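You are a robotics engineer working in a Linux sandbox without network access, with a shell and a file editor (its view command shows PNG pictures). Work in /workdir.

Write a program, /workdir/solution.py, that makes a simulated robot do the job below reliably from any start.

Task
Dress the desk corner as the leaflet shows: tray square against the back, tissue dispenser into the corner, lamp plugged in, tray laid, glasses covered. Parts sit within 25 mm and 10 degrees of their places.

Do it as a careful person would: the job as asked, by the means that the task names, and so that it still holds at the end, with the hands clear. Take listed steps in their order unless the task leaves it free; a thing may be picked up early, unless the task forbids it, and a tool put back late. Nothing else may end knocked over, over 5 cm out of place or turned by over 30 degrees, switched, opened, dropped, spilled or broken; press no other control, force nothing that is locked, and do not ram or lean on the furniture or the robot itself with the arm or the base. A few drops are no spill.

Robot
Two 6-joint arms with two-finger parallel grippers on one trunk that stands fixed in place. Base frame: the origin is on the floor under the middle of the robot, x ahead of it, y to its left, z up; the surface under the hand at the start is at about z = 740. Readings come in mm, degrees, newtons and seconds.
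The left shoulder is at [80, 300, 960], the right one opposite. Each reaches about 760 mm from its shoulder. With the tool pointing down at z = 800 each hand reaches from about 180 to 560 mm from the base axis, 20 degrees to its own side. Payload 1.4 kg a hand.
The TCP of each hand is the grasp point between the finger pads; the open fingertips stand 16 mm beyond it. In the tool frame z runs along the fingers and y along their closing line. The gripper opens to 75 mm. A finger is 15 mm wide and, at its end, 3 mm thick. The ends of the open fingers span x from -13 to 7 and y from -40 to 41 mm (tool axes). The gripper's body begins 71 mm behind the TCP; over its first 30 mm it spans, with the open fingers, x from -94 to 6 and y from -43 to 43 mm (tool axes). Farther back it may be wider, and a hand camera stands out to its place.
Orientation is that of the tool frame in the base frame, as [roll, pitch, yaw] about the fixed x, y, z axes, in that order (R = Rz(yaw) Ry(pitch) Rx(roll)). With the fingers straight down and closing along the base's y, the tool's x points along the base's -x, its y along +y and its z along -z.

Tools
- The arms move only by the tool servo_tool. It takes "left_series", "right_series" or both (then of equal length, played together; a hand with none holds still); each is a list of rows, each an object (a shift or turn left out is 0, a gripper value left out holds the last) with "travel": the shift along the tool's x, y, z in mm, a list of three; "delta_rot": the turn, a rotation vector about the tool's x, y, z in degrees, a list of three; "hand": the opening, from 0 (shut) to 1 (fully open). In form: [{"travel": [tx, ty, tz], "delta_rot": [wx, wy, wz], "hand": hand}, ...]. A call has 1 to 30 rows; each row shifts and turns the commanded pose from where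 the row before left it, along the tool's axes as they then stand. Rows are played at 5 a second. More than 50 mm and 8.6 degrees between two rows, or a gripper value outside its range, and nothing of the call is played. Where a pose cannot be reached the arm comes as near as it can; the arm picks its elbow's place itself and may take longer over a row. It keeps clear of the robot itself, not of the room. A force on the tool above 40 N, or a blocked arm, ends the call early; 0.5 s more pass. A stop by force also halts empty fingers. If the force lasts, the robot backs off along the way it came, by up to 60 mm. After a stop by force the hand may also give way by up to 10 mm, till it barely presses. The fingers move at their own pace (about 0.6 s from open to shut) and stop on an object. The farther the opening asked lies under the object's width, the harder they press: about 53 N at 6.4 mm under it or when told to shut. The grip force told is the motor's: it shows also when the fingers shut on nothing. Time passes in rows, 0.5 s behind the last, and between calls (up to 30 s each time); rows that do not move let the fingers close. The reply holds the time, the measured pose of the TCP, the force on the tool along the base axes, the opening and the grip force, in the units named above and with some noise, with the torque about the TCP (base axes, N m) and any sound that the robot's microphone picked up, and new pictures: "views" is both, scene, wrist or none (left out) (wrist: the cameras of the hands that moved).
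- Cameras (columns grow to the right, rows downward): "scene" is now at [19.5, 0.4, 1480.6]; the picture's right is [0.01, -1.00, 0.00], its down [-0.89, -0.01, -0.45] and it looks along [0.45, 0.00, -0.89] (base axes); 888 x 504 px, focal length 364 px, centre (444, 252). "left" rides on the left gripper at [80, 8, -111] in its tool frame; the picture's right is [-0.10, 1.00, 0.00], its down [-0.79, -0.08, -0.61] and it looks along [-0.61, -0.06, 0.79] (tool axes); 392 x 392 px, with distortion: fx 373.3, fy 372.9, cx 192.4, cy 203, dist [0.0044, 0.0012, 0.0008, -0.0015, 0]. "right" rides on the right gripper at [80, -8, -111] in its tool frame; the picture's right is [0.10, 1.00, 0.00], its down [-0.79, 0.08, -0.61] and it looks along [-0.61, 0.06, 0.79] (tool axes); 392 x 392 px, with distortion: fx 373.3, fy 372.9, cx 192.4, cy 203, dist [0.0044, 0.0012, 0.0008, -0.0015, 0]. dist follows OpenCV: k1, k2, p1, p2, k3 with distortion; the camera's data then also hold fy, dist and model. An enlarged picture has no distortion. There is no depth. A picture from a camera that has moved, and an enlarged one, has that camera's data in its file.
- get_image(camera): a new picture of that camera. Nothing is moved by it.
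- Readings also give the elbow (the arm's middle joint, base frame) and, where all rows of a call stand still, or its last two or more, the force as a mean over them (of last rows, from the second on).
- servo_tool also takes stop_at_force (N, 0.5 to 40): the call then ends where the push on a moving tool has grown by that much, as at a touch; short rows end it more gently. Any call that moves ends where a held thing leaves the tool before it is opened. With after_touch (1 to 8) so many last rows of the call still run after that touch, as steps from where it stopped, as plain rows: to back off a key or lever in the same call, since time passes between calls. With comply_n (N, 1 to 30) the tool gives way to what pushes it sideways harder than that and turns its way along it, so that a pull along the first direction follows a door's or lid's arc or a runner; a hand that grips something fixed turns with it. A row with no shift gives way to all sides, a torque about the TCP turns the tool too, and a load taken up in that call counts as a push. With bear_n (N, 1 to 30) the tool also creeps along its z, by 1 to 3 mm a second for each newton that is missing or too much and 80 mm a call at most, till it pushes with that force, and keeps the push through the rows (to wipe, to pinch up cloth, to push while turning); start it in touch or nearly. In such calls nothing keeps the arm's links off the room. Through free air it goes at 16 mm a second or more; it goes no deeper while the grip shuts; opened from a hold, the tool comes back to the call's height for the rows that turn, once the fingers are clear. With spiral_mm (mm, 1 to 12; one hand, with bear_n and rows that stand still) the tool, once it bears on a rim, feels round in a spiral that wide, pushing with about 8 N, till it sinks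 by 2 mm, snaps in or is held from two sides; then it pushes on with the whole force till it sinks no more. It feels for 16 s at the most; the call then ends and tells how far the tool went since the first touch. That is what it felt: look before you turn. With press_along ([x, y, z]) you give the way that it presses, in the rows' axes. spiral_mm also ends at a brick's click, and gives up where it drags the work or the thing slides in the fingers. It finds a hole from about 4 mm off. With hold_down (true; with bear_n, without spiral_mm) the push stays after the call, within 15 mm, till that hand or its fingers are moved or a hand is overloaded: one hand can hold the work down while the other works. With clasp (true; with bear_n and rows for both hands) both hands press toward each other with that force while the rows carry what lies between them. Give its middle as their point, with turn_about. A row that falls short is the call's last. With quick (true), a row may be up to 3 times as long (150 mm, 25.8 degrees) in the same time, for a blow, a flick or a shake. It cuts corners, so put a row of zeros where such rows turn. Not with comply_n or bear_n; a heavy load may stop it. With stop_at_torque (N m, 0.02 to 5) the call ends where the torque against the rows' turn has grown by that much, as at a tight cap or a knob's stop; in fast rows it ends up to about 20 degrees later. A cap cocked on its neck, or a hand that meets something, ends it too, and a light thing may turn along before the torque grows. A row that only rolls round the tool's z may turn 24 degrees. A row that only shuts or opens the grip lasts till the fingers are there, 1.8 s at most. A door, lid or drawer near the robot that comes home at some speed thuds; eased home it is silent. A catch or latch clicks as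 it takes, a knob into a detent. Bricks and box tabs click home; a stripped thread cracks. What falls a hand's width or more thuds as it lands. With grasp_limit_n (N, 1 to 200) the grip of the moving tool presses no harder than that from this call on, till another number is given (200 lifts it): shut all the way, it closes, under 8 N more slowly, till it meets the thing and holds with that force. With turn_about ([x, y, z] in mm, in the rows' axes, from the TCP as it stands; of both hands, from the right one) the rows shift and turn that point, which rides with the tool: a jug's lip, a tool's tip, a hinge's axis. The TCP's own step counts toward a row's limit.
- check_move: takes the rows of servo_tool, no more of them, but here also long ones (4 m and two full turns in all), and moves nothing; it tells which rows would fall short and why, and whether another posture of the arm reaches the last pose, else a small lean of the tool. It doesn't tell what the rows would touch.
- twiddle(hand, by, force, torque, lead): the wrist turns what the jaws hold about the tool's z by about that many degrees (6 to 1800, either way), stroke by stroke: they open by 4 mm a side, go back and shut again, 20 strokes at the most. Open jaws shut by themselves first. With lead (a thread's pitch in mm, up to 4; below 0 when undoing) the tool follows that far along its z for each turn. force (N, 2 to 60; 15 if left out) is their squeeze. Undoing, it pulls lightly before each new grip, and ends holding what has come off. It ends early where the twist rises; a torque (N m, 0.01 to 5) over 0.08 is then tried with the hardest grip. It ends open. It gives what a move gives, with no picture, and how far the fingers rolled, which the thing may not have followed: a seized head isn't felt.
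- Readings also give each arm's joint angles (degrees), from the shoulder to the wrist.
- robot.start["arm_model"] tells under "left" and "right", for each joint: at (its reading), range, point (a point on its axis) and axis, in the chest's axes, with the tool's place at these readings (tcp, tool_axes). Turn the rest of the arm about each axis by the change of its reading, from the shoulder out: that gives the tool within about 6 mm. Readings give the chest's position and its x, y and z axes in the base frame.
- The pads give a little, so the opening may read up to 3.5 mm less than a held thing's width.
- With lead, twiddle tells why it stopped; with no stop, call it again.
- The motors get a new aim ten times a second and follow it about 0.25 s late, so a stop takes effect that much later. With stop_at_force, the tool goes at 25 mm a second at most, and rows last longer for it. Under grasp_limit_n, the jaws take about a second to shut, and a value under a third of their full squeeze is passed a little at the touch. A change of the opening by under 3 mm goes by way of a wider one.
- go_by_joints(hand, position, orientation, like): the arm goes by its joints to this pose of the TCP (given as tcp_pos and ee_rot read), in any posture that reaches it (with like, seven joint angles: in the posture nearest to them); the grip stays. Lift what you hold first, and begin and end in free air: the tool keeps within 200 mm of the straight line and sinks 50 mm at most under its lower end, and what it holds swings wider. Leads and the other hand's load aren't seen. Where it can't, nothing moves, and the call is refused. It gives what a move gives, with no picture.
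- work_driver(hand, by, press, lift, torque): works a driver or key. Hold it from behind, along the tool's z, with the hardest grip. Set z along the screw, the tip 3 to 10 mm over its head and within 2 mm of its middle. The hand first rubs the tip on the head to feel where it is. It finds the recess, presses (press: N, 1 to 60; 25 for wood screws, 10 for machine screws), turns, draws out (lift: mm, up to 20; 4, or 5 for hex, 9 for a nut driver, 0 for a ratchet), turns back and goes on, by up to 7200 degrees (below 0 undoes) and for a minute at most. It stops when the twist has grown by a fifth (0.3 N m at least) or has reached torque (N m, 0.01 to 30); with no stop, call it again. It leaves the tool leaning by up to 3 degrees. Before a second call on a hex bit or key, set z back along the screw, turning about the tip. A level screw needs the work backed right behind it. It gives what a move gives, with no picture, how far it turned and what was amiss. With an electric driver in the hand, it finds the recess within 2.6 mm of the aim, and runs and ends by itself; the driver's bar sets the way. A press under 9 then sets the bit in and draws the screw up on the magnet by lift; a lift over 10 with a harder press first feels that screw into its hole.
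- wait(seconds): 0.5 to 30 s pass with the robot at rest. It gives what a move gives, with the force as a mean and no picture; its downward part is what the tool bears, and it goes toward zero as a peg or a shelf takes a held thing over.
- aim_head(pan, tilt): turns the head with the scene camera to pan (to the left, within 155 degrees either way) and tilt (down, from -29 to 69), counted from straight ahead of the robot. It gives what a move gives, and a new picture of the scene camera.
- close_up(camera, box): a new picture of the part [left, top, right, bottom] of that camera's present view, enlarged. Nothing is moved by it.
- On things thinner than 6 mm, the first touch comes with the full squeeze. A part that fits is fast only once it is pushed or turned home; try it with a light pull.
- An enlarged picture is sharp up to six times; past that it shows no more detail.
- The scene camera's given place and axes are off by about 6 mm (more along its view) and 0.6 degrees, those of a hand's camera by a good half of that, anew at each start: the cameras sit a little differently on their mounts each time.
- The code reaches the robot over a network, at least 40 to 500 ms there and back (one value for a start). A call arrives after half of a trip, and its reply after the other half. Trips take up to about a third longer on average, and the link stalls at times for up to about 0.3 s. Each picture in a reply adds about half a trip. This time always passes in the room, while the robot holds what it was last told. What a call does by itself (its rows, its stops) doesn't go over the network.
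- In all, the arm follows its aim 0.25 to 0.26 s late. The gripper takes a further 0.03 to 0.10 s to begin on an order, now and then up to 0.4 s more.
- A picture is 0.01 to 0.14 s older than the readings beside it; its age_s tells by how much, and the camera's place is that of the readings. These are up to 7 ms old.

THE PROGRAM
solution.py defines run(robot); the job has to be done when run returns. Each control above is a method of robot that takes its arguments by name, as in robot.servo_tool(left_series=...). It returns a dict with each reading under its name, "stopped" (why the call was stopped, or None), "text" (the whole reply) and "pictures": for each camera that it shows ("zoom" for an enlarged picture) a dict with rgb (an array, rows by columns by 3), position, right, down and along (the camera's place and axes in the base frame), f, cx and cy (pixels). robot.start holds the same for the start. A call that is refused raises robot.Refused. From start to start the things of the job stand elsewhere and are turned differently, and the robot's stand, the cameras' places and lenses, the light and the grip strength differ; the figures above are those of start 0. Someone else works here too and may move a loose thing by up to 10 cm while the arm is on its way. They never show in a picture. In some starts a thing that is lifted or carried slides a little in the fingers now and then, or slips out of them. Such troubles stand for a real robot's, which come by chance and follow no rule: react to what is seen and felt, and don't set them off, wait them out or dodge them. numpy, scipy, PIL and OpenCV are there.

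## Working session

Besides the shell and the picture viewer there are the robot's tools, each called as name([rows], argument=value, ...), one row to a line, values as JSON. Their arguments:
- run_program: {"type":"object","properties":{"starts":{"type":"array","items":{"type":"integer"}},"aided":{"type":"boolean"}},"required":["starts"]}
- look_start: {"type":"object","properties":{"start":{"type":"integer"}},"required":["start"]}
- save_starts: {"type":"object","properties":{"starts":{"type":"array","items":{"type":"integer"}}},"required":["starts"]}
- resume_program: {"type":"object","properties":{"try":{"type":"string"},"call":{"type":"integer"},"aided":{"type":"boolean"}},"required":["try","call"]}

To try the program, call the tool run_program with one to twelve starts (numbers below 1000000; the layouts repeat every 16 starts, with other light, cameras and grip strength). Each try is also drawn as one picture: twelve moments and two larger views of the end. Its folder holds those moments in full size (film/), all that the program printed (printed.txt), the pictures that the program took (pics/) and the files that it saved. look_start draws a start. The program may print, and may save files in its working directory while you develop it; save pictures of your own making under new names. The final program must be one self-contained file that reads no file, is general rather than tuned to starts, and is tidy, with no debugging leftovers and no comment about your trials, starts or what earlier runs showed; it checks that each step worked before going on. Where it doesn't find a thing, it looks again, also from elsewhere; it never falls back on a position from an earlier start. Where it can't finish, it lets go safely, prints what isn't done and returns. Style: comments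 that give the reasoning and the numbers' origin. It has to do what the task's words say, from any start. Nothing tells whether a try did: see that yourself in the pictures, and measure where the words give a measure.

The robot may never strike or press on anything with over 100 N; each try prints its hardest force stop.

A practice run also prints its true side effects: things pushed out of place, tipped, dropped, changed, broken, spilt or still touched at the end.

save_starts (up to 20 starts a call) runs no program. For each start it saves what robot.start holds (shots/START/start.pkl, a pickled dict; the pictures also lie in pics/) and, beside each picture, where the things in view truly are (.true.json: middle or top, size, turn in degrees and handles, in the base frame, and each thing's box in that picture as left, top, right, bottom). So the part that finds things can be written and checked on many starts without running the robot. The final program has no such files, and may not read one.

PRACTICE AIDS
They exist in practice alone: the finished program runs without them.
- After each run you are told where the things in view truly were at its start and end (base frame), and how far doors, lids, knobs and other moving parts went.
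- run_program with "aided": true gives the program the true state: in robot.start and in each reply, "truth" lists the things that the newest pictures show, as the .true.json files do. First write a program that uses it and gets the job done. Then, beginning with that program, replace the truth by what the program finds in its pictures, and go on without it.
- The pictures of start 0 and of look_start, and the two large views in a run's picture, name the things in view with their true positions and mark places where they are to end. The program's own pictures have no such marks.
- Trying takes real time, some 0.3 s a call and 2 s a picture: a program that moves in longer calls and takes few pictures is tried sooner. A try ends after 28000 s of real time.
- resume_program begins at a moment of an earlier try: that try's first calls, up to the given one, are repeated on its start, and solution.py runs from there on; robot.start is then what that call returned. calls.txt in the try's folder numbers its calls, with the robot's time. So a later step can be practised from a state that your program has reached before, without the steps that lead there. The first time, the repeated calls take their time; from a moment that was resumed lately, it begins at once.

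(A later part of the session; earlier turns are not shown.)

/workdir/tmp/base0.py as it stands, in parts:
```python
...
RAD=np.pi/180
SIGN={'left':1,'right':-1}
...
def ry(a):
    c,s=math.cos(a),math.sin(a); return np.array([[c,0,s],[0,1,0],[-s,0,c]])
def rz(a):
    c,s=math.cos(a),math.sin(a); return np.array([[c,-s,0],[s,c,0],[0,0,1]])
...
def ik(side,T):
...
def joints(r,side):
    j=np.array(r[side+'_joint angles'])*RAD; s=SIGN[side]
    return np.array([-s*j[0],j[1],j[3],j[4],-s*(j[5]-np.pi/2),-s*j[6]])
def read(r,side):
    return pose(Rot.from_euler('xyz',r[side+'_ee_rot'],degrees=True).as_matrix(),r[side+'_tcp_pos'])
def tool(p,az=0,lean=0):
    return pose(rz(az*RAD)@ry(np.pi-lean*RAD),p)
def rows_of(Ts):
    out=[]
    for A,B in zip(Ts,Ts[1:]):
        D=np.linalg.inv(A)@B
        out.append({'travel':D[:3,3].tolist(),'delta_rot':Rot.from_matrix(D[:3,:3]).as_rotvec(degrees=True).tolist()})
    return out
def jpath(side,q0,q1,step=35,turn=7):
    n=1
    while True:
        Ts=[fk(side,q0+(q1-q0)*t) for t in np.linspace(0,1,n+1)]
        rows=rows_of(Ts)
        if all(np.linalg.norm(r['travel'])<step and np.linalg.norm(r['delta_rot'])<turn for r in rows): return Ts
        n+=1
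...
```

run_program(starts=[4])

```text
start 4: the program ran to its end; ended at 34 s after 20 calls; force stops 0; side effects: none; picture: runs/005_start4/film.png
truly, at the start (base frame, mm): guest tray middle [369.0, 161.0, 749.0], turned -88.0 degrees; tissue dispenser middle [274.0, 507.0, 769.0], turned 172.0 degrees; mini water bottle middle [308.0, -186.0, 808.0], turned 62.0 degrees; small tumbler middle [509.0, -61.0, 781.0], turned -14.0 degrees; glass cover middle [241.0, -72.0, 748.0], turned -87.0 degrees; mini water bottle middle [503.0, -201.0, 808.0], turned -132.0 degrees; small tumbler middle [409.0, -125.0, 781.0], turned -47.0 degrees; glass cover middle [209.0, -188.0, 748.0], turned -4.0 degrees; plug-in lamp middle [350.0, 695.0, 771.0], turned -88.0 degrees; leaflet middle [691.0, -192.0, 873.0], turned -93.0 degrees
truly, at the end (base frame, mm): guest tray middle [369.0, 161.0, 749.0], turned -88.0 degrees; tissue dispenser middle [274.0, 507.0, 769.0], turned 172.0 degrees; mini water bottle middle [308.0, -186.0, 808.0], turned 62.0 degrees; small tumbler middle [509.0, -61.0, 781.0], turned -14.0 degrees; glass cover middle [241.0, -72.0, 748.0], turned -87.0 degrees; mini water bottle middle [503.0, -201.0, 808.0], turned -132.0 degrees; small tumbler middle [409.0, -125.0, 781.0], turned -47.0 degrees; glass cover middle [209.0, -188.0, 748.0], turned -4.0 degrees; plug-in lamp middle [350.0, 695.0, 771.0], turned -88.0 degrees
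(array([0.1, 0. , 0. ]), array([0., 0., 0.]))
zero (array([0.1, 0. , 0. ]), array([0., 0., 0.]))
left 11 5.4 None (array([-0.5,  0.6,  2.6]), array([ 0.1, -0.1, -0.1])) [-0.  -0.2 -0.3  0.4 -0.1  0.1] [1.9, 1.2, 2.1]
time_s: 5.4
left_tcp_pos: [449.5, 300.6, 952.6]
left_ee_rot: [179.9, 20.1, 179.9]
left_wrist_force: [1.9, 1.2, 2.1]
left_wrist_torque: [-0.01, 0.1, -0.12]
left_grip_width: 75.0
left_grasp_force: 0.1
left_joint angles: [0.0, 16.9, 0.0, 91.2, 51.8, 90.1, -0.1]
left_elbow: [157.1, 300.0, 1212.9]
right_tcp_pos: [398.0, -300.7, 883.8]
right_ee_rot: [179.8, 0.2, 180.0]
right_wrist_force: [0.5, 0.8, -0.1]
right_wrist_torque: [0.0, 0.02, -0.02]
right_grip_width: 75.0
right_grasp_force: 0.0
right_joint angles: [-0.2, 26.8, 0.0, 93.4, 59.6, 89.8, -0.2]
right_elbow: [199.1, -300.1, 1195.9]
left joints allow a turn about the tool's z of: [120.0, -120.0]
chest position: [-0.0, -0.1, 959.9]
chest axes: [[1.0, 0.0, 0.0], [0.0, 1.0, 0.0], [0.0, 0.0, 1.0]]
head pan, tilt: [18.6, 64.4]
zero (array([-0.2,  0.3,  2.5]), array([-0. , -0.1, -0.1])) [-1.2, -0.2, 0.2]
zero (array([-0.2,  0.2,  2.5]), array([-0. , -0.1, -0.1])) [-0.8, -0.2, -0.3]
zero (array([-0.2,  0.2,  2.4]), array([-0. , -0.1, -0.1])) [-1.5, 1.5, -0.5]
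y+1 (array([0.4, 1.3, 2.4]), array([-0.1, -0.3, -0. ])) [6.3, 0.6, 2.5]
y+1 (array([0. , 1.5, 1.8]), array([-0. , -0.2,  0. ])) [0.4, -1.1, 1.9]
y+1 (array([0. , 2. , 1.8]), array([-0. , -0.2,  0. ])) [1.1, -0.6, 1.2]
y+1 (array([-0.5,  2.5,  0.4]), array([ 0.1, -0. , -0.1])) [-3.9, 0.7, -3.1]
y+1 (array([-0.3,  4.7,  0.2]), array([ 0.1, -0.1,  0. ])) [1.5, -0.7, 0.6]
y+1 (array([-0.6,  4.9, -0.1]), array([ 0.1, -0. ,  0. ])) [0.8, -0.5, 0.8]
left 7 16.8 None (array([-2.3,  2.4,  2.2]), array([0.1, 0.2, 0.3])) [ 0.2 -0.4  0.   0.6 -0.1 -0. ] [-12.3, 0.8, -2.6]
left 9 19.3 None (array([ 1.4,  0.8, -3.6]), array([-0.1,  0. ,  0.4])) [ 0.2  0.2  0.5 -0.7  0.  -0.1] [4.1, -1.8, -0.1]
left 8 21.6 None (array([ 2.,  0., -1.]), array([ 0.1,  0.1, -0.7])) [-0.2  0.6 -0.3 -0.  -0.1  0.5] [3.7, 0.1, 1.7]
left 5 23.2 None (array([-2.5,  1.7,  0.9]), array([ 0.1,  0.2, -0.1])) [ 0.2 -0.3  0.2  0.4  0.   0.3] [-5.7, -1.3, -2.5]
left 19 27.7 None (array([ 1.9,  1.8, -1.3]), array([ 0.1,  0.1, -0.4])) [-0.5  0.2  0.1 -0.4 -0.1 -0.1] [1.2, 1.7, 0.9]
right 17 31.8 None (array([ 0.5, -5.1,  0.1]), array([-0.1,  0.1,  0.3])) [ 0.2  1.  -0.8 -0.3  0.1 -0.1] [1.2, 0.5, -0.3]
{'stopped': None, 'text': 'every row is in reach', 'every row is in reach': '', 'pictures': {}}
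```

```bash
cd /workdir; ls runs/005_start4/pics
```

```text
000_left.json
000_left.png
000_right.json
000_right.png
000_scene.json
000_scene.png
024_scene.json
024_scene.png
```

View /workdir/runs/005_start4/pics/001_scene.png

```text
The path /workdir/runs/005_start4/pics/001_scene.png does not exist. Please provide a valid path.
```

View /workdir/runs/005_start4/pics/024_scene.png

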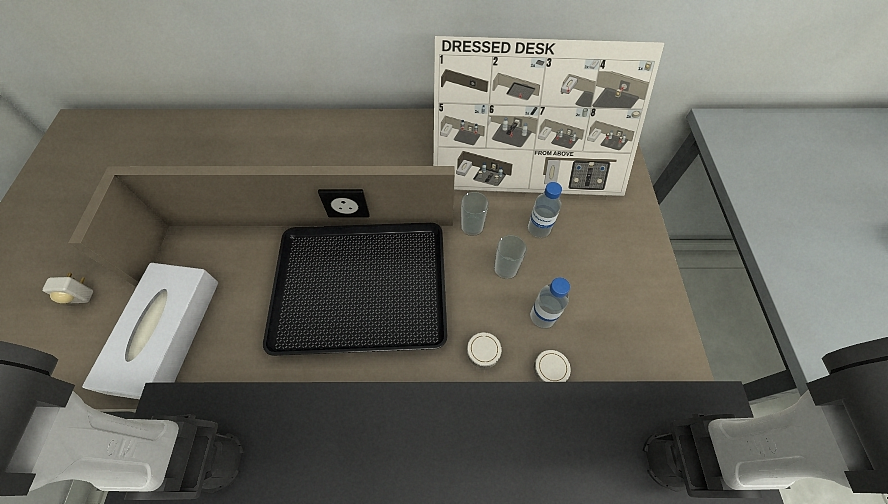

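```bash
cd /workdir; cat tmp/base0.py > solution.py; cat >> solution.py <<'E'
def proj(p,P):
    d=np.array(P,float)-p['position']; z=d@p['along']
    return np.stack([p['cx']+p['f']*(d@p['right'])/z, p['cy']+p['f']*(d@p['down'])/z],-1)
def run(robot):
    r=robot.start
    cmd={s:read(r,s) for s in SIGN}
    qc={s:joints(r,s) for s in SIGN}
    LOG=[]
    def log(tag,r): LOG.append((tag,r))
    log('start',r)
    def go(tg,hand=None,views='none'):
        nonlocal r
        R={}
        for side,q in tg.items():
            Ts=jpath(side,qc[side],q); Ts[0]=cmd[side]; R[side]=rows_of(Ts); cmd[side]=Ts[-1]; qc[side]=q
            if hand is not None: R[side][0]['hand']=hand
        n=max(len(v) for v in R.values())+1
        for v in R.values(): v+=[{}]*(n-len(v))
        for i in range(0,n,30):
            r=robot.servo_tool(**{s+'_series':v[i:i+30] for s,v in R.items()},**({'views':views} if i+30>=n and views!='none' else {}))
        if r['stopped']: print(r['stopped'])
        r['cmd']=dict(cmd)
    for s in SIGN:
        if cmd[s][2,3]<1000:
            T=cmd[s].copy();T[2,3]=1000; go({s:ik(s,T)})
    park={'left':np.array([90,-10,95,80,0,0])*RAD,'right':np.array([-90,-10,95,80,0,0])*RAD}
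    go(park)
    r=robot.aim_head(pan=0,tilt=60); log('scene',r)
    p=r['pictures']['scene']
    tr=r['truth']
    tray=[t for t in tr if t['name']=='guest tray'][0]['centre']
    def zoom(tag,pts):
        u=proj(p,pts); b=[max(0,u[:,0].min()),max(0,u[:,1].min()),min(888,u[:,0].max()),min(504,u[:,1].max())]
        log(tag,robot.close_up(camera='scene',box=[int(v) for v in b]))
    x,y,_=tray
    for dy in (430,0,-400):
        zoom('tile',[[x-190,y+dy-200,740],[x-190,y+dy+200,740],[x+230,y+dy,880]])
    zoom('socket',[[x+110,y-60,780],[x+200,y+60,860]])
    zoom('plan',[[x+200,y-330,740],[x+290,y-620,850]])
    for t in tr:
        if t['name'] in('plug-in lamp',):
            c=np.array(t['centre']); zoom('lamp',[c+[-50,-50,-30],c+[50,50,30]])
    for side,s in SIGN.items():
        az0=math.degrees(math.atan2(y-300*s,x-60))
        own=y+(520 if s>0 else -400)
        az1=math.degrees(math.atan2(own-300*s,x-60))
        P=[tool([x+40,own,980],az1,0),tool([x+100,own,950],az1,15),tool([x,(own+y)/2,960],0,0),tool([x,y,950],az0,0),tool([x-40,y,950],0,0),tool([x+20,y,920],0,25),tool([x,y+40*s,930],az0,40),tool([x-30,y+30*s,950],az0-60*s,10),tool([x-30,y+30*s,950],40*s,10)]
        for k,T in enumerate(P):
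            q=None
            for lean in range(0,30,5):
                A=T.copy(); az=math.atan2(T[1,3]-300*s,T[0,3]-60)
                A[:3,:3]=rz(az)@ry(-lean*RAD)@rz(-az)@T[:3,:3]
                q=ik(side,A)
                if q is not None and q[2]>25*RAD: break
                q=None
            if q is None: print('skip',side,k); continue
            go({side:q},hand=0 if k in(3,5) else 1,views='both' if k in(3,6) else 'wrist'); log(side,r)
        go({side:park[side]},hand=1)
    pickle.dump(LOG,open('log.pkl','wb'))
E
```

```text
(no output)
```

run_program(starts=[0,6], aided=true)

```text
start 0: the program ran to its end; ended at 74 s after 28 calls; force stops 0; side effects: none; picture: runs/006_start0/film.png
truly, at the start (base frame, mm): guest tray middle [341.0, -30.0, 749.0], turned -98.0 degrees; tissue dispenser middle [357.0, 266.0, 769.0], turned -20.0 degrees; mini water bottle middle [403.0, -491.0, 808.0], turned 53.0 degrees; small tumbler middle [394.0, -308.0, 781.0], turned 101.0 degrees; glass cover middle [225.0, -278.0, 748.0], turned 73.0 degrees; mini water bottle middle [516.0, -370.0, 808.0], turned 84.0 degrees; small tumbler middle [257.0, -481.0, 781.0], turned -46.0 degrees; glass cover middle [234.0, -375.0, 748.0], turned 99.0 degrees; television handset middle [337.0, 576.0, 749.0], turned 86.0 degrees; plug-in lamp middle [289.0, 449.0, 771.0], turned -121.0 degrees; leaflet middle [683.0, -339.0, 873.0], turned -82.0 degrees
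truly, at the end (base frame, mm): guest tray middle [341.0, -30.0, 749.0], turned -98.0 degrees; tissue dispenser middle [357.0, 266.0, 769.0], turned -20.0 degrees; mini water bottle middle [403.0, -491.0, 808.0], turned 53.0 degrees; small tumbler middle [394.0, -308.0, 781.0], turned 101.0 degrees; glass cover middle [225.0, -278.0, 748.0], turned 73.0 degrees; mini water bottle middle [516.0, -370.0, 808.0], turned 84.0 degrees; small tumbler middle [257.0, -481.0, 781.0], turned -46.0 degrees; glass cover middle [234.0, -375.0, 748.0], turned 99.0 degrees; television handset middle [337.0, 576.0, 749.0], turned 86.0 degrees; plug-in lamp middle [289.0, 449.0, 771.0], turned -121.0 degrees

start 6: the program ran to its end; ended at 68 s after 28 calls; force stops 0; side effects: none; picture: runs/006_start6/film.png
truly, at the start (base frame, mm): guest tray middle [491.0, -58.0, 749.0], turned -104.0 degrees; tissue dispenser middle [500.0, 226.0, 769.0], turned -11.0 degrees; mini water bottle middle [532.0, -463.0, 808.0], turned 178.0 degrees; small tumbler middle [525.0, -297.0, 781.0], turned -76.0 degrees; glass cover middle [395.0, -378.0, 748.0], turned -109.0 degrees; mini water bottle middle [623.0, -414.0, 808.0], turned 161.0 degrees; small tumbler middle [514.0, -386.0, 781.0], turned -178.0 degrees; glass cover middle [512.0, -546.0, 748.0], turned 72.0 degrees; television handset middle [521.0, 469.0, 749.0], turned 127.0 degrees; plug-in lamp middle [383.0, 421.0, 771.0], turned -100.0 degrees
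truly, at the end (base frame, mm): guest tray middle [491.0, -58.0, 749.0], turned -104.0 degrees; tissue dispenser middle [500.0, 226.0, 769.0], turned -11.0 degrees; mini water bottle middle [532.0, -463.0, 808.0], turned 178.0 degrees; small tumbler middle [525.0, -297.0, 781.0], turned -76.0 degrees; glass cover middle [395.0, -378.0, 748.0], turned -109.0 degrees; mini water bottle middle [623.0, -414.0, 808.0], turned 161.0 degrees; small tumbler middle [514.0, -386.0, 781.0], turned -178.0 degrees; glass cover middle [512.0, -546.0, 748.0], turned 72.0 degrees; television handset middle [521.0, 469.0, 749.0], turned 127.0 degrees; plug-in lamp middle [383.0, 421.0, 771.0], turned -100.0 degrees
skip left 3
```

```bash
cd /workdir; ls runs runs/*start6
```

```text
runs:
002_start1
003_start1
004_start1
005_start4
006_start0
006_start6

runs/006_start6:
calls.txt
film
film.png
log.pkl
pics
printed.txt
solution.py
```

```bash
cd /workdir; cat > tmp/v.py <<'E'
import pickle,sys,cv2,numpy as np
def sheet(ims,cols,path,scale=1):
    h=max(i.shape[0] for i in ims);w=max(i.shape[1] for i in ims)
    rows=(len(ims)+cols-1)//cols
    S=np.zeros((rows*h,cols*w,3),np.uint8)
    for k,i in enumerate(ims): S[k//cols*h:k//cols*h+i.shape[0],k%cols*w:k%cols*w+i.shape[1]]=i
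    if scale!=1: S=cv2.resize(S,None,fx=scale,fy=scale,interpolation=cv2.INTER_AREA if scale<1 else cv2.INTER_CUBIC)
    cv2.imwrite(path,S[...,::-1])
E
python3 -c "
import sys;sys.path.insert(0,'tmp')
from v import *
L=pickle.load(open('runs/006_start0/log.pkl','rb'))
sheet([r['pictures']['zoom']['rgb'] for t,r in L if 'zoom' in r['pictures']],2,'tmp/a.png')
sheet([r['pictures'][t]['rgb'] for t,r in L if t in('left','right')],5,'tmp/b.png',0.9)
"
```

```text
(no output)
```

View /workdir/tmp/a.png

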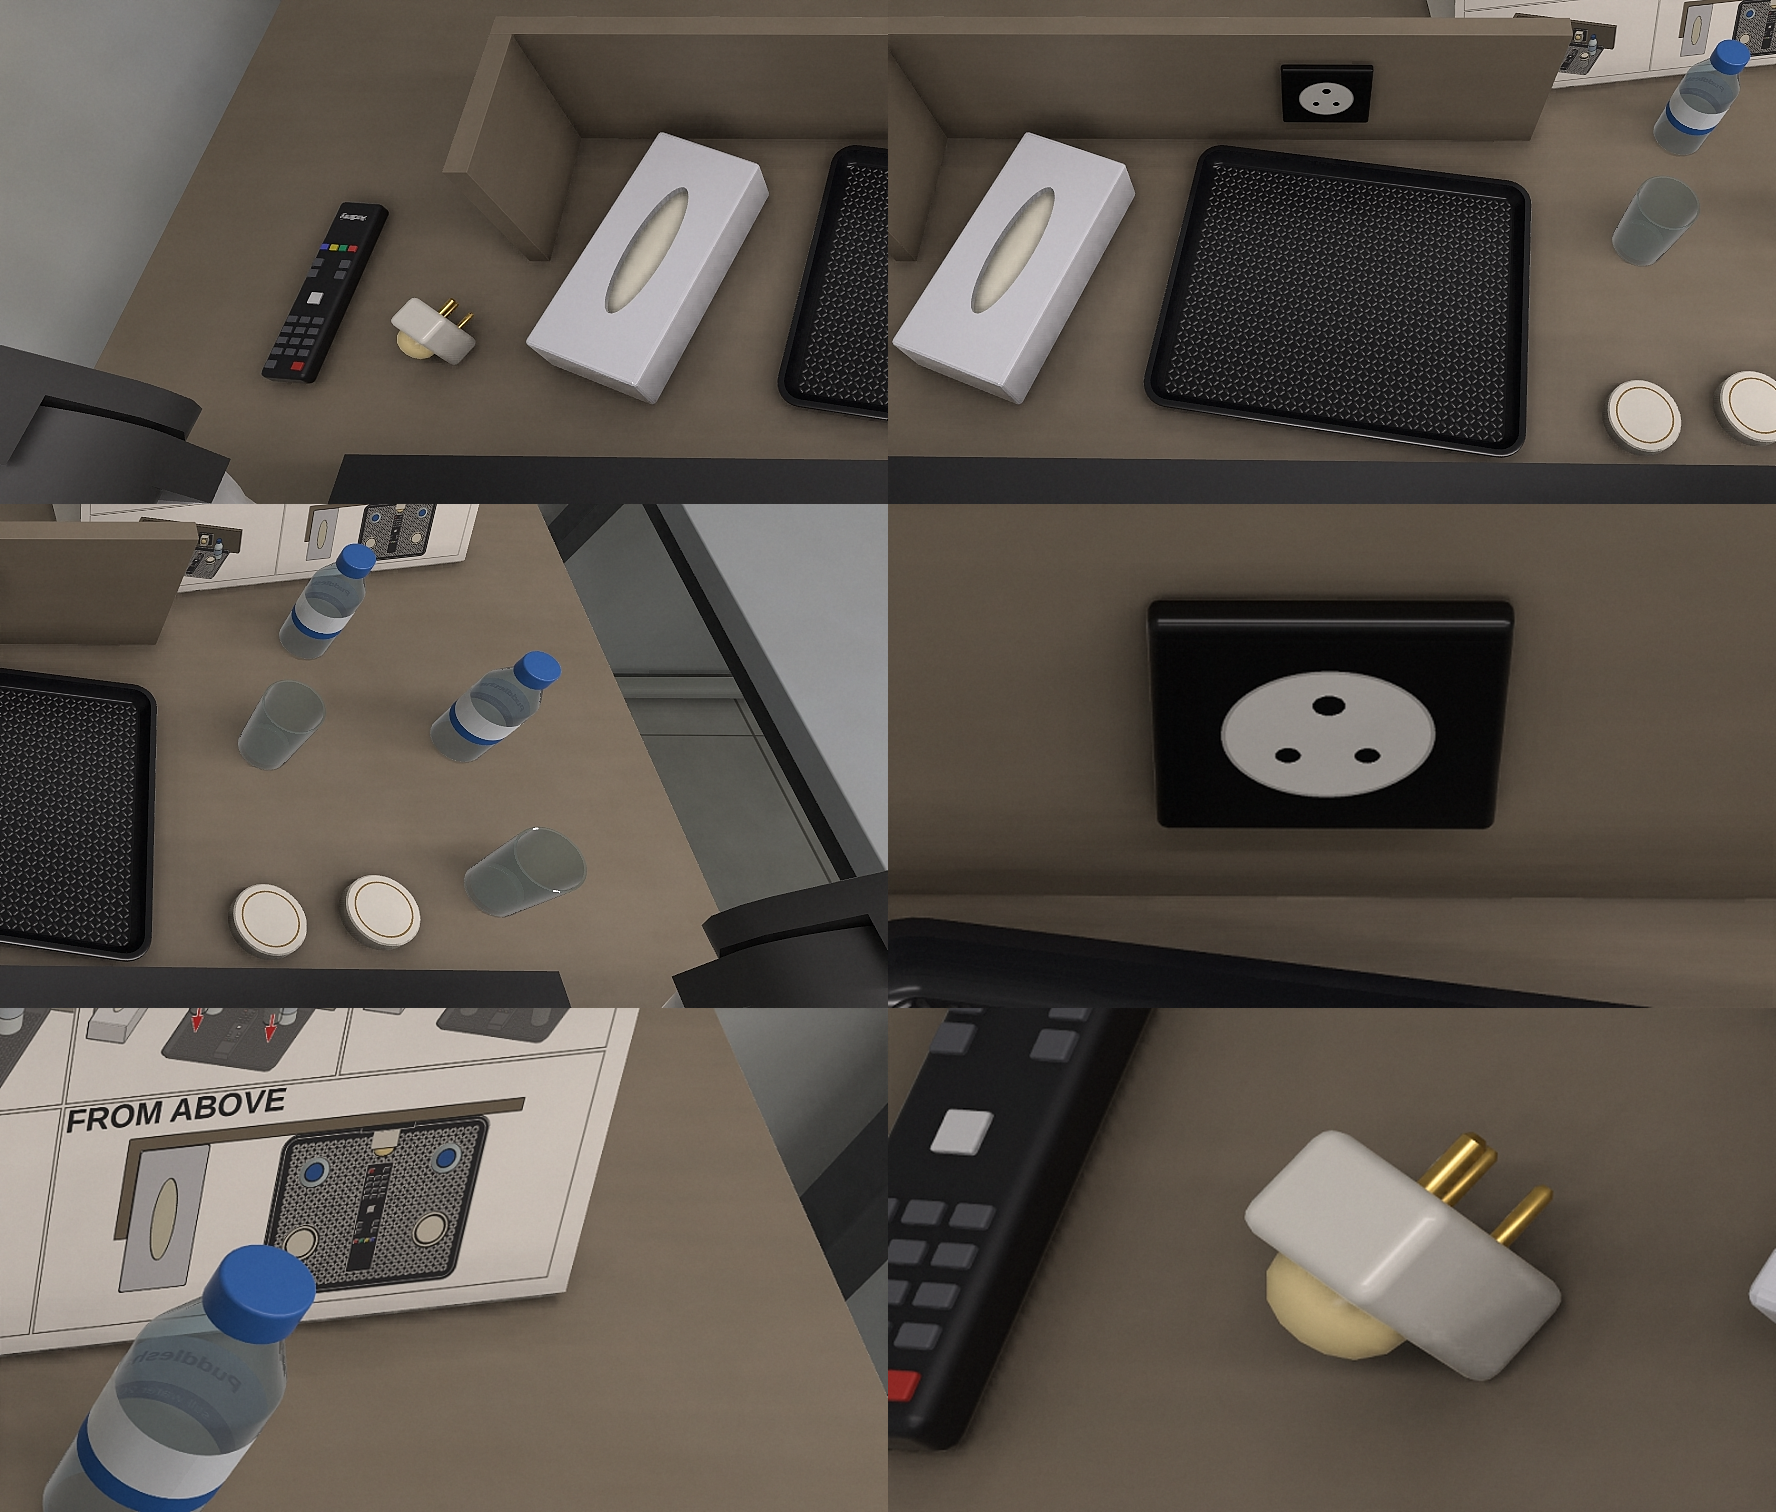

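View /workdir/tmp/b.png

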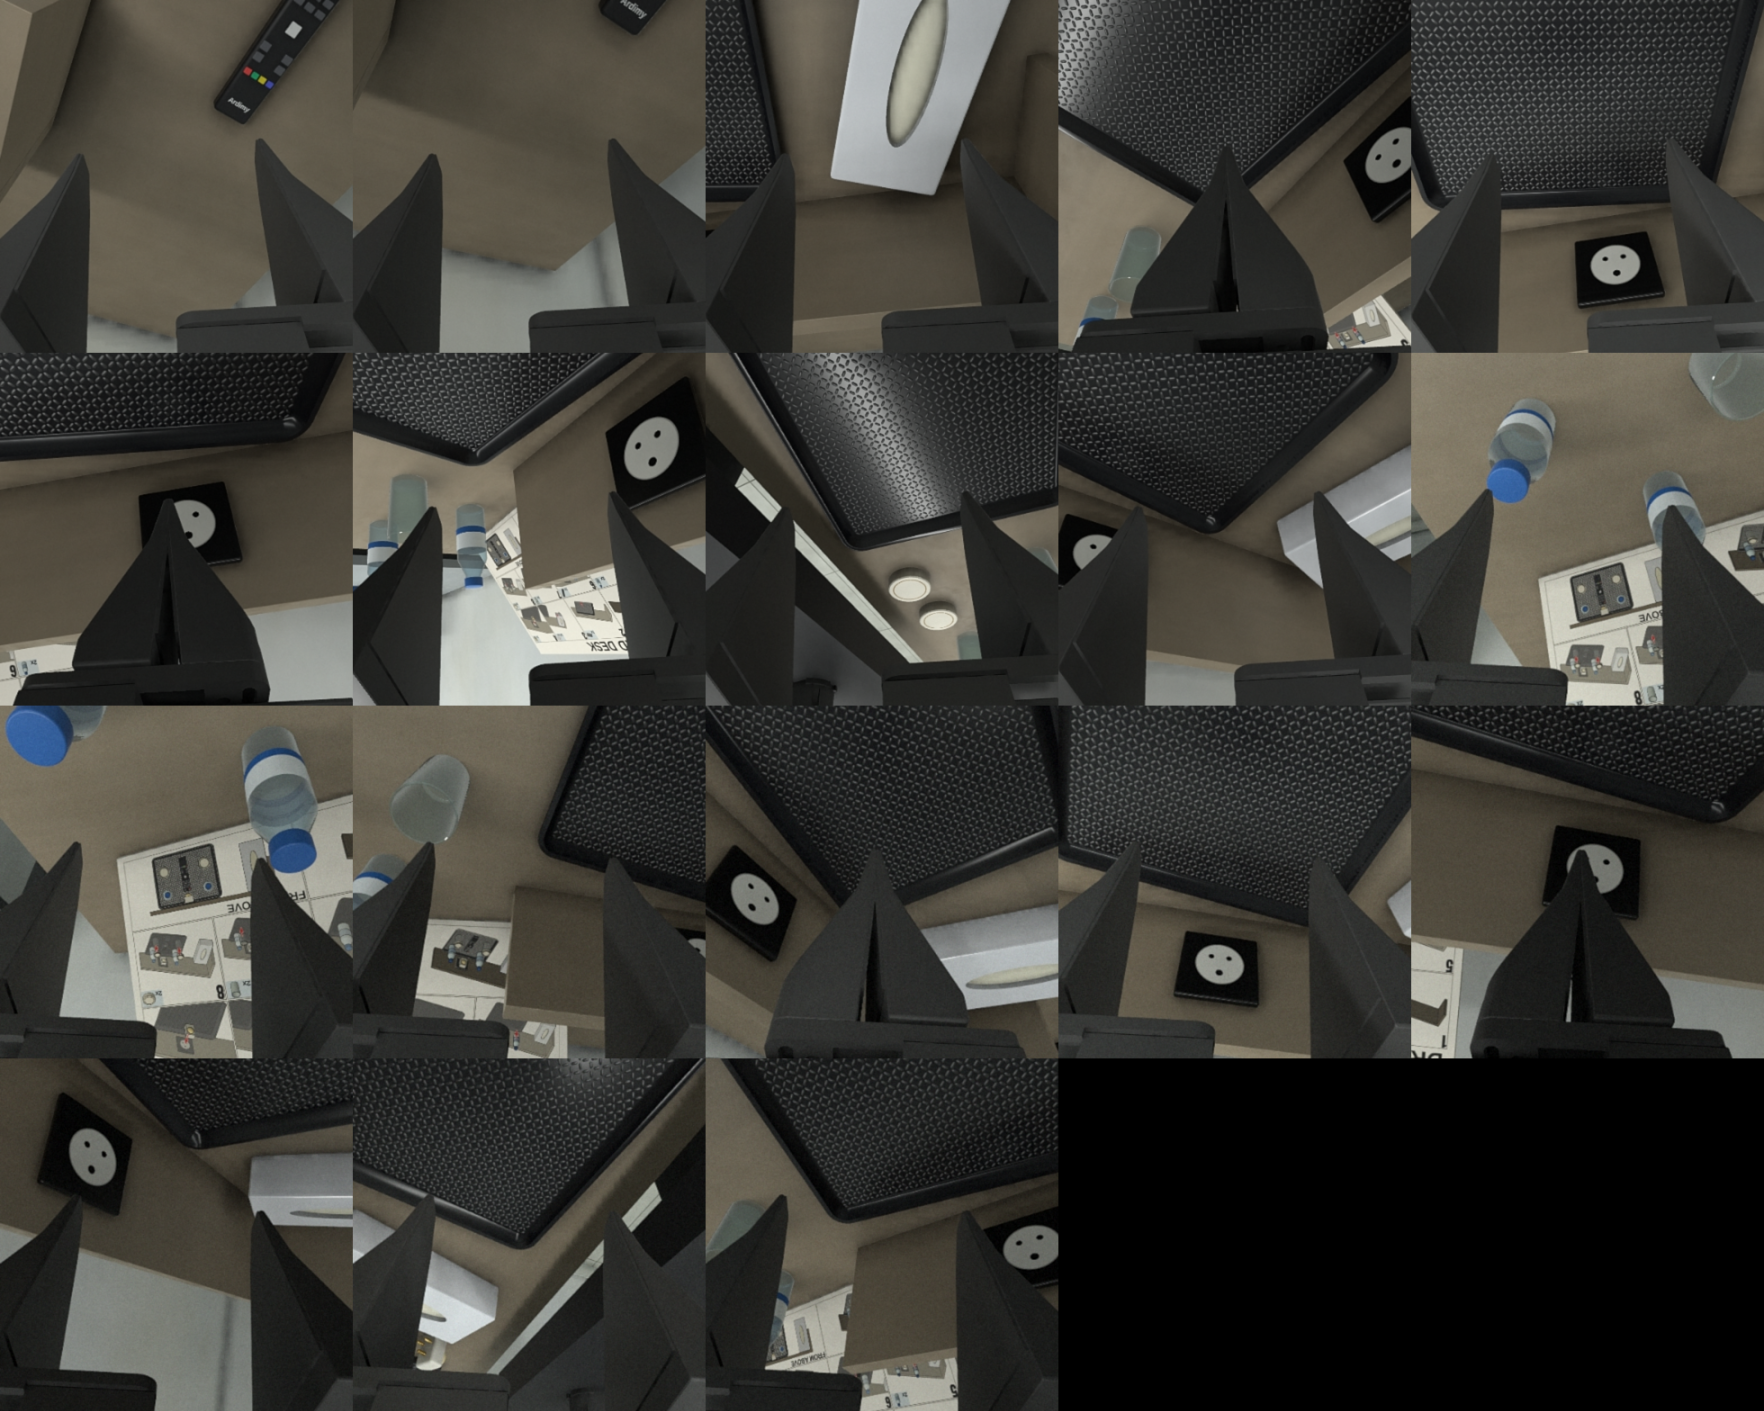

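run_program(starts=[1,2,3,4,5,7,8,9,10,11,13,14], aided=true)

```text
start 1: the program ran to its end; ended at 67 s after 29 calls; force stops 0; side effects: none; picture: runs/007_start1/film.png
truly, at the start (base frame, mm): guest tray middle [329.0, 82.0, 749.0], turned 77.0 degrees; tissue dispenser middle [328.0, 354.0, 769.0], turned 174.0 degrees; mini water bottle middle [546.0, -167.0, 808.0], turned -162.0 degrees; small tumbler middle [484.0, -360.0, 781.0], turned -23.0 degrees; glass cover middle [264.0, -205.0, 748.0], turned 120.0 degrees; mini water bottle middle [456.0, -213.0, 808.0], turned 37.0 degrees; small tumbler middle [358.0, -207.0, 781.0], turned -69.0 degrees; glass cover middle [347.0, -339.0, 748.0], turned 10.0 degrees; plug-in lamp middle [321.0, 588.0, 771.0], turned -122.0 degrees
truly, at the end (base frame, mm): guest tray middle [329.0, 82.0, 749.0], turned 77.0 degrees; tissue dispenser middle [328.0, 354.0, 769.0], turned 174.0 degrees; mini water bottle middle [546.0, -167.0, 808.0], turned -162.0 degrees; small tumbler middle [484.0, -360.0, 781.0], turned -23.0 degrees; glass cover middle [264.0, -205.0, 748.0], turned 120.0 degrees; mini water bottle middle [456.0, -213.0, 808.0], turned 37.0 degrees; small tumbler middle [358.0, -207.0, 781.0], turned -69.0 degrees; glass cover middle [347.0, -339.0, 748.0], turned 10.0 degrees; plug-in lamp middle [321.0, 588.0, 771.0], turned -122.0 degrees

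start 2: the program ran to its end; ended at 65 s after 28 calls; force stops 0; side effects: none; picture: runs/007_start2/film.png
truly, at the start (base frame, mm): guest tray middle [475.0, -84.0, 749.0], turned -90.0 degrees; tissue dispenser middle [414.0, 235.0, 769.0], turned -4.0 degrees; mini water bottle middle [505.0, -332.0, 808.0], turned -167.0 degrees; small tumbler middle [605.0, -335.0, 781.0], turned 15.0 degrees; glass cover middle [341.0, -356.0, 748.0], turned -116.0 degrees; mini water bottle middle [527.0, -410.0, 808.0], turned 176.0 degrees; small tumbler middle [416.0, -456.0, 781.0], turned 76.0 degrees; glass cover middle [321.0, -480.0, 748.0], turned -172.0 degrees; television handset middle [421.0, 514.0, 749.0], turned -59.0 degrees; plug-in lamp middle [421.0, 354.0, 771.0], turned -92.0 degrees
truly, at the end (base frame, mm): guest tray middle [475.0, -84.0, 749.0], turned -90.0 degrees; tissue dispenser middle [414.0, 235.0, 769.0], turned -4.0 degrees; mini water bottle middle [505.0, -332.0, 808.0], turned -167.0 degrees; small tumbler middle [605.0, -335.0, 781.0], turned 15.0 degrees; glass cover middle [341.0, -356.0, 748.0], turned -116.0 degrees; mini water bottle middle [527.0, -410.0, 808.0], turned 176.0 degrees; small tumbler middle [416.0, -456.0, 781.0], turned 76.0 degrees; glass cover middle [321.0, -480.0, 748.0], turned -172.0 degrees; television handset middle [421.0, 514.0, 749.0], turned -59.0 degrees; plug-in lamp middle [421.0, 354.0, 771.0], turned -92.0 degrees
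skip left 3

start 3: the program ran to its end; ended at 69 s after 28 calls; force stops 0; side effects: none; picture: runs/007_start3/film.png
truly, at the start (base frame, mm): guest tray middle [391.0, -9.0, 749.0], turned -95.0 degrees; tissue dispenser middle [359.0, 296.0, 769.0], turned -31.0 degrees; mini water bottle middle [421.0, -245.0, 808.0], turned -174.0 degrees; small tumbler middle [377.0, -492.0, 781.0], turned 132.0 degrees; glass cover middle [281.0, -263.0, 748.0], turned 105.0 degrees; mini water bottle middle [504.0, -350.0, 808.0], turned -107.0 degrees; small tumbler middle [384.0, -408.0, 781.0], turned -176.0 degrees; glass cover middle [291.0, -394.0, 748.0], turned -94.0 degrees; television handset middle [419.0, 492.0, 749.0], turned -49.0 degrees; plug-in lamp middle [279.0, 452.0, 771.0], turned -105.0 degrees
truly, at the end (base frame, mm): guest tray middle [391.0, -9.0, 749.0], turned -95.0 degrees; tissue dispenser middle [359.0, 296.0, 769.0], turned -31.0 degrees; mini water bottle middle [421.0, -245.0, 808.0], turned -174.0 degrees; small tumbler middle [377.0, -492.0, 781.0], turned 132.0 degrees; glass cover middle [281.0, -263.0, 748.0], turned 105.0 degrees; mini water bottle middle [504.0, -350.0, 808.0], turned -107.0 degrees; small tumbler middle [384.0, -408.0, 781.0], turned -176.0 degrees; glass cover middle [291.0, -394.0, 748.0], turned -94.0 degrees; television handset middle [419.0, 492.0, 749.0], turned -49.0 degrees; plug-in lamp middle [279.0, 452.0, 771.0], turned -105.0 degrees

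start 4: the program ran to its end; ended at 71 s after 29 calls; force stops 0; side effects: none; picture: runs/007_start4/film.png
truly, at the start (base frame, mm): guest tray middle [369.0, 161.0, 749.0], turned -88.0 degrees; tissue dispenser middle [274.0, 507.0, 769.0], turned 172.0 degrees; mini water bottle middle [308.0, -186.0, 808.0], turned 62.0 degrees; small tumbler middle [509.0, -61.0, 781.0], turned -14.0 degrees; glass cover middle [241.0, -72.0, 748.0], turned -87.0 degrees; mini water bottle middle [503.0, -201.0, 808.0], turned -132.0 degrees; small tumbler middle [409.0, -125.0, 781.0], turned -47.0 degrees; glass cover middle [209.0, -188.0, 748.0], turned -4.0 degrees; plug-in lamp middle [350.0, 695.0, 771.0], turned -88.0 degrees; leaflet middle [691.0, -192.0, 873.0], turned -93.0 degrees
truly, at the end (base frame, mm): guest tray middle [369.0, 161.0, 749.0], turned -88.0 degrees; tissue dispenser middle [274.0, 507.0, 769.0], turned 172.0 degrees; mini water bottle middle [308.0, -186.0, 808.0], turned 62.0 degrees; small tumbler middle [509.0, -61.0, 781.0], turned -14.0 degrees; glass cover middle [241.0, -72.0, 748.0], turned -87.0 degrees; mini water bottle middle [503.0, -201.0, 808.0], turned -132.0 degrees; small tumbler middle [409.0, -125.0, 781.0], turned -47.0 degrees; glass cover middle [209.0, -188.0, 748.0], turned -4.0 degrees; plug-in lamp middle [350.0, 695.0, 771.0], turned -88.0 degrees
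skip right 3

start 5: the program ran to its end; ended at 74 s after 29 calls; force stops 0; side effects: none; picture: runs/007_start5/film.png
truly, at the start (base frame, mm): guest tray middle [388.0, -51.0, 749.0], turned -3.0 degrees; tissue dispenser middle [415.0, 240.0, 769.0], turned 168.0 degrees; mini water bottle middle [425.0, -257.0, 808.0], turned 17.0 degrees; small tumbler middle [353.0, -365.0, 781.0], turned -23.0 degrees; glass cover middle [305.0, -270.0, 748.0], turned -161.0 degrees; mini water bottle middle [535.0, -365.0, 808.0], turned -100.0 degrees; small tumbler middle [537.0, -462.0, 781.0], turned 3.0 degrees; glass cover middle [262.0, -389.0, 748.0], turned 87.0 degrees; television handset middle [490.0, 545.0, 749.0], turned -117.0 degrees; plug-in lamp middle [352.0, 396.0, 771.0], turned -67.0 degrees
truly, at the end (base frame, mm): guest tray middle [388.0, -51.0, 749.0], turned -3.0 degrees; tissue dispenser middle [415.0, 240.0, 769.0], turned 168.0 degrees; mini water bottle middle [425.0, -257.0, 808.0], turned 17.0 degrees; small tumbler middle [353.0, -365.0, 781.0], turned -23.0 degrees; glass cover middle [305.0, -270.0, 748.0], turned -161.0 degrees; mini water bottle middle [535.0, -365.0, 808.0], turned -100.0 degrees; small tumbler middle [537.0, -462.0, 781.0], turned 3.0 degrees; glass cover middle [262.0, -389.0, 748.0], turned 87.0 degrees; television handset middle [490.0, 545.0, 749.0], turned -117.0 degrees; plug-in lamp middle [352.0, 396.0, 771.0], turned -67.0 degrees

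start 7: the program ran to its end; ended at 73 s after 29 calls; force stops 0; side effects: none; picture: runs/007_start7/film.png
truly, at the start (base frame, mm): guest tray middle [461.0, -4.0, 749.0], turned -86.0 degrees; tissue dispenser middle [410.0, 266.0, 769.0], turned -6.0 degrees; mini water bottle middle [422.0, -263.0, 808.0], turned -46.0 degrees; small tumbler middle [572.0, -278.0, 781.0], turned -147.0 degrees; glass cover middle [320.0, -305.0, 748.0], turned -116.0 degrees; mini water bottle middle [450.0, -479.0, 808.0], turned -89.0 degrees; small tumbler middle [464.0, -402.0, 781.0], turned -76.0 degrees; glass cover middle [315.0, -436.0, 748.0], turned 176.0 degrees; television handset middle [456.0, 549.0, 749.0], turned -76.0 degrees; plug-in lamp middle [337.0, 451.0, 771.0], turned -90.0 degrees
truly, at the end (base frame, mm): guest tray middle [461.0, -4.0, 749.0], turned -86.0 degrees; tissue dispenser middle [410.0, 266.0, 769.0], turned -6.0 degrees; mini water bottle middle [422.0, -263.0, 808.0], turned -46.0 degrees; small tumbler middle [572.0, -278.0, 781.0], turned -147.0 degrees; glass cover middle [320.0, -305.0, 748.0], turned -116.0 degrees; mini water bottle middle [450.0, -479.0, 808.0], turned -89.0 degrees; small tumbler middle [464.0, -402.0, 781.0], turned -76.0 degrees; glass cover middle [315.0, -436.0, 748.0], turned 176.0 degrees; television handset middle [456.0, 549.0, 749.0], turned -76.0 degrees; plug-in lamp middle [337.0, 451.0, 771.0], turned -90.0 degrees

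start 8: the program ran to its end; ended at 69 s after 28 calls; force stops 0; side effects: none; picture: runs/007_start8/film.png
truly, at the start (base frame, mm): guest tray middle [403.0, 30.0, 749.0], turned 83.0 degrees; tissue dispenser middle [363.0, 349.0, 769.0], turned -3.0 degrees; mini water bottle middle [540.0, -239.0, 808.0], turned -99.0 degrees; small tumbler middle [370.0, -202.0, 781.0], turned -115.0 degrees; glass cover middle [381.0, -328.0, 748.0], turned -81.0 degrees; mini water bottle middle [490.0, -321.0, 808.0], turned -152.0 degrees; small tumbler middle [549.0, -430.0, 781.0], turned -10.0 degrees; glass cover middle [399.0, -421.0, 748.0], turned -4.0 degrees; television handset middle [410.0, 529.0, 749.0], turned 65.0 degrees; plug-in lamp middle [241.0, 492.0, 771.0], turned -90.0 degrees
truly, at the end (base frame, mm): guest tray middle [403.0, 30.0, 749.0], turned 83.0 degrees; tissue dispenser middle [363.0, 349.0, 769.0], turned -3.0 degrees; mini water bottle middle [540.0, -239.0, 808.0], turned -99.0 degrees; small tumbler middle [370.0, -202.0, 781.0], turned -115.0 degrees; glass cover middle [381.0, -328.0, 748.0], turned -81.0 degrees; mini water bottle middle [490.0, -321.0, 808.0], turned -152.0 degrees; small tumbler middle [549.0, -430.0, 781.0], turned -10.0 degrees; glass cover middle [399.0, -421.0, 748.0], turned -4.0 degrees; television handset middle [410.0, 529.0, 749.0], turned 65.0 degrees; plug-in lamp middle [241.0, 492.0, 771.0], turned -90.0 degrees

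start 9: the program ran to its end; ended at 73 s after 28 calls; force stops 0; side effects: none; picture: runs/007_start9/film.png
truly, at the start (base frame, mm): guest tray middle [328.0, 58.0, 749.0], turned 8.0 degrees; tissue dispenser middle [312.0, 349.0, 769.0], turned 38.0 degrees; mini water bottle middle [283.0, -262.0, 808.0], turned -1.0 degrees; small tumbler middle [365.0, -261.0, 781.0], turned 97.0 degrees; glass cover middle [300.0, -172.0, 748.0], turned -126.0 degrees; mini water bottle middle [408.0, -149.0, 808.0], turned 120.0 degrees; small tumbler middle [256.0, -397.0, 781.0], turned -66.0 degrees; glass cover middle [210.0, -306.0, 748.0], turned -177.0 degrees; television handset middle [431.0, 547.0, 749.0], turned 102.0 degrees; plug-in lamp middle [242.0, 578.0, 771.0], turned -108.0 degrees
truly, at the end (base frame, mm): guest tray middle [328.0, 58.0, 749.0], turned 8.0 degrees; tissue dispenser middle [312.0, 349.0, 769.0], turned 38.0 degrees; mini water bottle middle [283.0, -262.0, 808.0], turned -1.0 degrees; small tumbler middle [365.0, -261.0, 781.0], turned 97.0 degrees; glass cover middle [300.0, -172.0, 748.0], turned -126.0 degrees; mini water bottle middle [408.0, -149.0, 808.0], turned 120.0 degrees; small tumbler middle [256.0, -397.0, 781.0], turned -66.0 degrees; glass cover middle [210.0, -306.0, 748.0], turned -177.0 degrees; television handset middle [431.0, 547.0, 749.0], turned 102.0 degrees; plug-in lamp middle [242.0, 578.0, 771.0], turned -108.0 degrees

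start 10: the program ran to its end; ended at 67 s after 29 calls; force stops 0; side effects: none; picture: runs/007_start10/film.png
truly, at the start (base frame, mm): guest tray middle [412.0, 54.0, 749.0], turned -93.0 degrees; tissue dispenser middle [367.0, 330.0, 769.0], turned 172.0 degrees; mini water bottle middle [485.0, -287.0, 808.0], turned -25.0 degrees; small tumbler middle [519.0, -420.0, 781.0], turned -9.0 degrees; glass cover middle [257.0, -202.0, 748.0], turned 139.0 degrees; mini water bottle middle [381.0, -426.0, 808.0], turned -75.0 degrees; small tumbler middle [294.0, -431.0, 781.0], turned 17.0 degrees; glass cover middle [358.0, -249.0, 748.0], turned -179.0 degrees; television handset middle [550.0, 539.0, 749.0], turned 88.0 degrees; plug-in lamp middle [338.0, 495.0, 771.0], turned -52.0 degrees
truly, at the end (base frame, mm): guest tray middle [412.0, 54.0, 749.0], turned -93.0 degrees; tissue dispenser middle [367.0, 330.0, 769.0], turned 172.0 degrees; mini water bottle middle [485.0, -287.0, 808.0], turned -25.0 degrees; small tumbler middle [519.0, -420.0, 781.0], turned -9.0 degrees; glass cover middle [257.0, -202.0, 748.0], turned 139.0 degrees; mini water bottle middle [381.0, -426.0, 808.0], turned -75.0 degrees; small tumbler middle [294.0, -431.0, 781.0], turned 17.0 degrees; glass cover middle [358.0, -249.0, 748.0], turned -179.0 degrees; television handset middle [550.0, 539.0, 749.0], turned 88.0 degrees; plug-in lamp middle [338.0, 495.0, 771.0], turned -52.0 degrees

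start 11: the program ran to its end; ended at 68 s after 28 calls; force stops 0; side effects: none; picture: runs/007_start11/film.png
truly, at the start (base frame, mm): guest tray middle [327.0, -9.0, 749.0], turned -97.0 degrees; tissue dispenser middle [384.0, 288.0, 769.0], turned 151.0 degrees; mini water bottle middle [451.0, -437.0, 808.0], turned 155.0 degrees; small tumbler middle [349.0, -280.0, 781.0], turned 135.0 degrees; glass cover middle [222.0, -265.0, 748.0], turned 8.0 degrees; mini water bottle middle [581.0, -150.0, 808.0], turned 110.0 degrees; small tumbler middle [355.0, -446.0, 781.0], turned -109.0 degrees; glass cover middle [259.0, -374.0, 748.0], turned 153.0 degrees; television handset middle [463.0, 493.0, 749.0], turned 76.0 degrees; plug-in lamp middle [219.0, 463.0, 771.0], turned -116.0 degrees
truly, at the end (base frame, mm): guest tray middle [327.0, -9.0, 749.0], turned -97.0 degrees; tissue dispenser middle [384.0, 288.0, 769.0], turned 151.0 degrees; mini water bottle middle [451.0, -437.0, 808.0], turned 155.0 degrees; small tumbler middle [349.0, -280.0, 781.0], turned 135.0 degrees; glass cover middle [222.0, -265.0, 748.0], turned 8.0 degrees; mini water bottle middle [581.0, -150.0, 808.0], turned 110.0 degrees; small tumbler middle [355.0, -446.0, 781.0], turned -109.0 degrees; glass cover middle [259.0, -374.0, 748.0], turned 153.0 degrees; television handset middle [463.0, 493.0, 749.0], turned 76.0 degrees; plug-in lamp middle [219.0, 463.0, 771.0], turned -116.0 degrees

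start 13: the program ran to its end; ended at 70 s after 30 calls; force stops 0; side effects: none; picture: runs/007_start13/film.png
truly, at the start (base frame, mm): guest tray middle [327.0, 69.0, 749.0], turned -95.0 degrees; tissue dispenser middle [368.0, 365.0, 769.0], turned -12.0 degrees; mini water bottle middle [426.0, -165.0, 808.0], turned -67.0 degrees; small tumbler middle [291.0, -353.0, 781.0], turned 57.0 degrees; glass cover middle [253.0, -173.0, 748.0], turned 26.0 degrees; mini water bottle middle [393.0, -256.0, 808.0], turned 119.0 degrees; small tumbler middle [486.0, -249.0, 781.0], turned -92.0 degrees; glass cover middle [225.0, -264.0, 748.0], turned -90.0 degrees; plug-in lamp middle [355.0, 612.0, 771.0], turned -89.0 degrees; leaflet middle [692.0, -260.0, 873.0], turned -82.0 degrees
truly, at the end (base frame, mm): guest tray middle [327.0, 69.0, 749.0], turned -95.0 degrees; tissue dispenser middle [368.0, 365.0, 769.0], turned -12.0 degrees; mini water bottle middle [426.0, -165.0, 808.0], turned -67.0 degrees; small tumbler middle [291.0, -353.0, 781.0], turned 57.0 degrees; glass cover middle [253.0, -173.0, 748.0], turned 26.0 degrees; mini water bottle middle [393.0, -256.0, 808.0], turned 119.0 degrees; small tumbler middle [486.0, -249.0, 781.0], turned -92.0 degrees; glass cover middle [225.0, -264.0, 748.0], turned -90.0 degrees; television handset middle [577.0, 601.0, 749.0], turned -169.0 degrees; plug-in lamp middle [355.0, 612.0, 771.0], turned -89.0 degrees

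start 14: the program ran to its end; ended at 73 s after 28 calls; force stops 0; side effects: none; picture: runs/007_start14/film.png
truly, at the start (base frame, mm): guest tray middle [347.0, -18.0, 749.0], turned -97.0 degrees; tissue dispenser middle [381.0, 260.0, 769.0], turned 6.0 degrees; mini water bottle middle [495.0, -464.0, 808.0], turned -78.0 degrees; small tumbler middle [430.0, -274.0, 781.0], turned 136.0 degrees; glass cover middle [238.0, -294.0, 748.0], turned -61.0 degrees; mini water bottle middle [398.0, -464.0, 808.0], turned -66.0 degrees; small tumbler middle [275.0, -543.0, 781.0], turned -47.0 degrees; glass cover middle [338.0, -352.0, 748.0], turned -75.0 degrees; television handset middle [462.0, 454.0, 749.0], turned -160.0 degrees; plug-in lamp middle [202.0, 417.0, 771.0], turned -106.0 degrees; leaflet middle [669.0, -390.0, 873.0], turned -88.0 degrees
truly, at the end (base frame, mm): guest tray middle [347.0, -18.0, 749.0], turned -97.0 degrees; tissue dispenser middle [381.0, 260.0, 769.0], turned 6.0 degrees; mini water bottle middle [495.0, -464.0, 808.0], turned -78.0 degrees; small tumbler middle [430.0, -274.0, 781.0], turned 136.0 degrees; glass cover middle [238.0, -294.0, 748.0], turned -61.0 degrees; mini water bottle middle [398.0, -464.0, 808.0], turned -66.0 degrees; small tumbler middle [275.0, -543.0, 781.0], turned -47.0 degrees; glass cover middle [338.0, -352.0, 748.0], turned -75.0 degrees; television handset middle [462.0, 454.0, 749.0], turned -160.0 degrees; plug-in lamp middle [202.0, 417.0, 771.0], turned -106.0 degrees
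```

```bash
cd /workdir; mkdir -p data; for d in runs/006_start* runs/007_start*; do s=${d##*start}; cp $d/log.pkl data/log$s.pkl; done; ls data
cat > tmp/plan.py <<'E'
import sys;sys.path.insert(0,'tmp')
from v import *
import glob
L=pickle.load(open('data/log2.pkl','rb'))
def get(s): return [r['pictures']['zoom']['rgb'] for t,r in pickle.load(open(f'data/log{s}.pkl','rb')) if t=='plan'][0]
sheet([get(s) for s in (0,1,2,3,4,5,6,7,8,9,10,11,13,14)],4,'tmp/a.png',0.5)
E
python3 tmp/plan.py
```

```text
log0.pkl
log1.pkl
log10.pkl
log11.pkl
log13.pkl
log14.pkl
log2.pkl
log3.pkl
log4.pkl
log5.pkl
log6.pkl
log7.pkl
log8.pkl
log9.pkl
```

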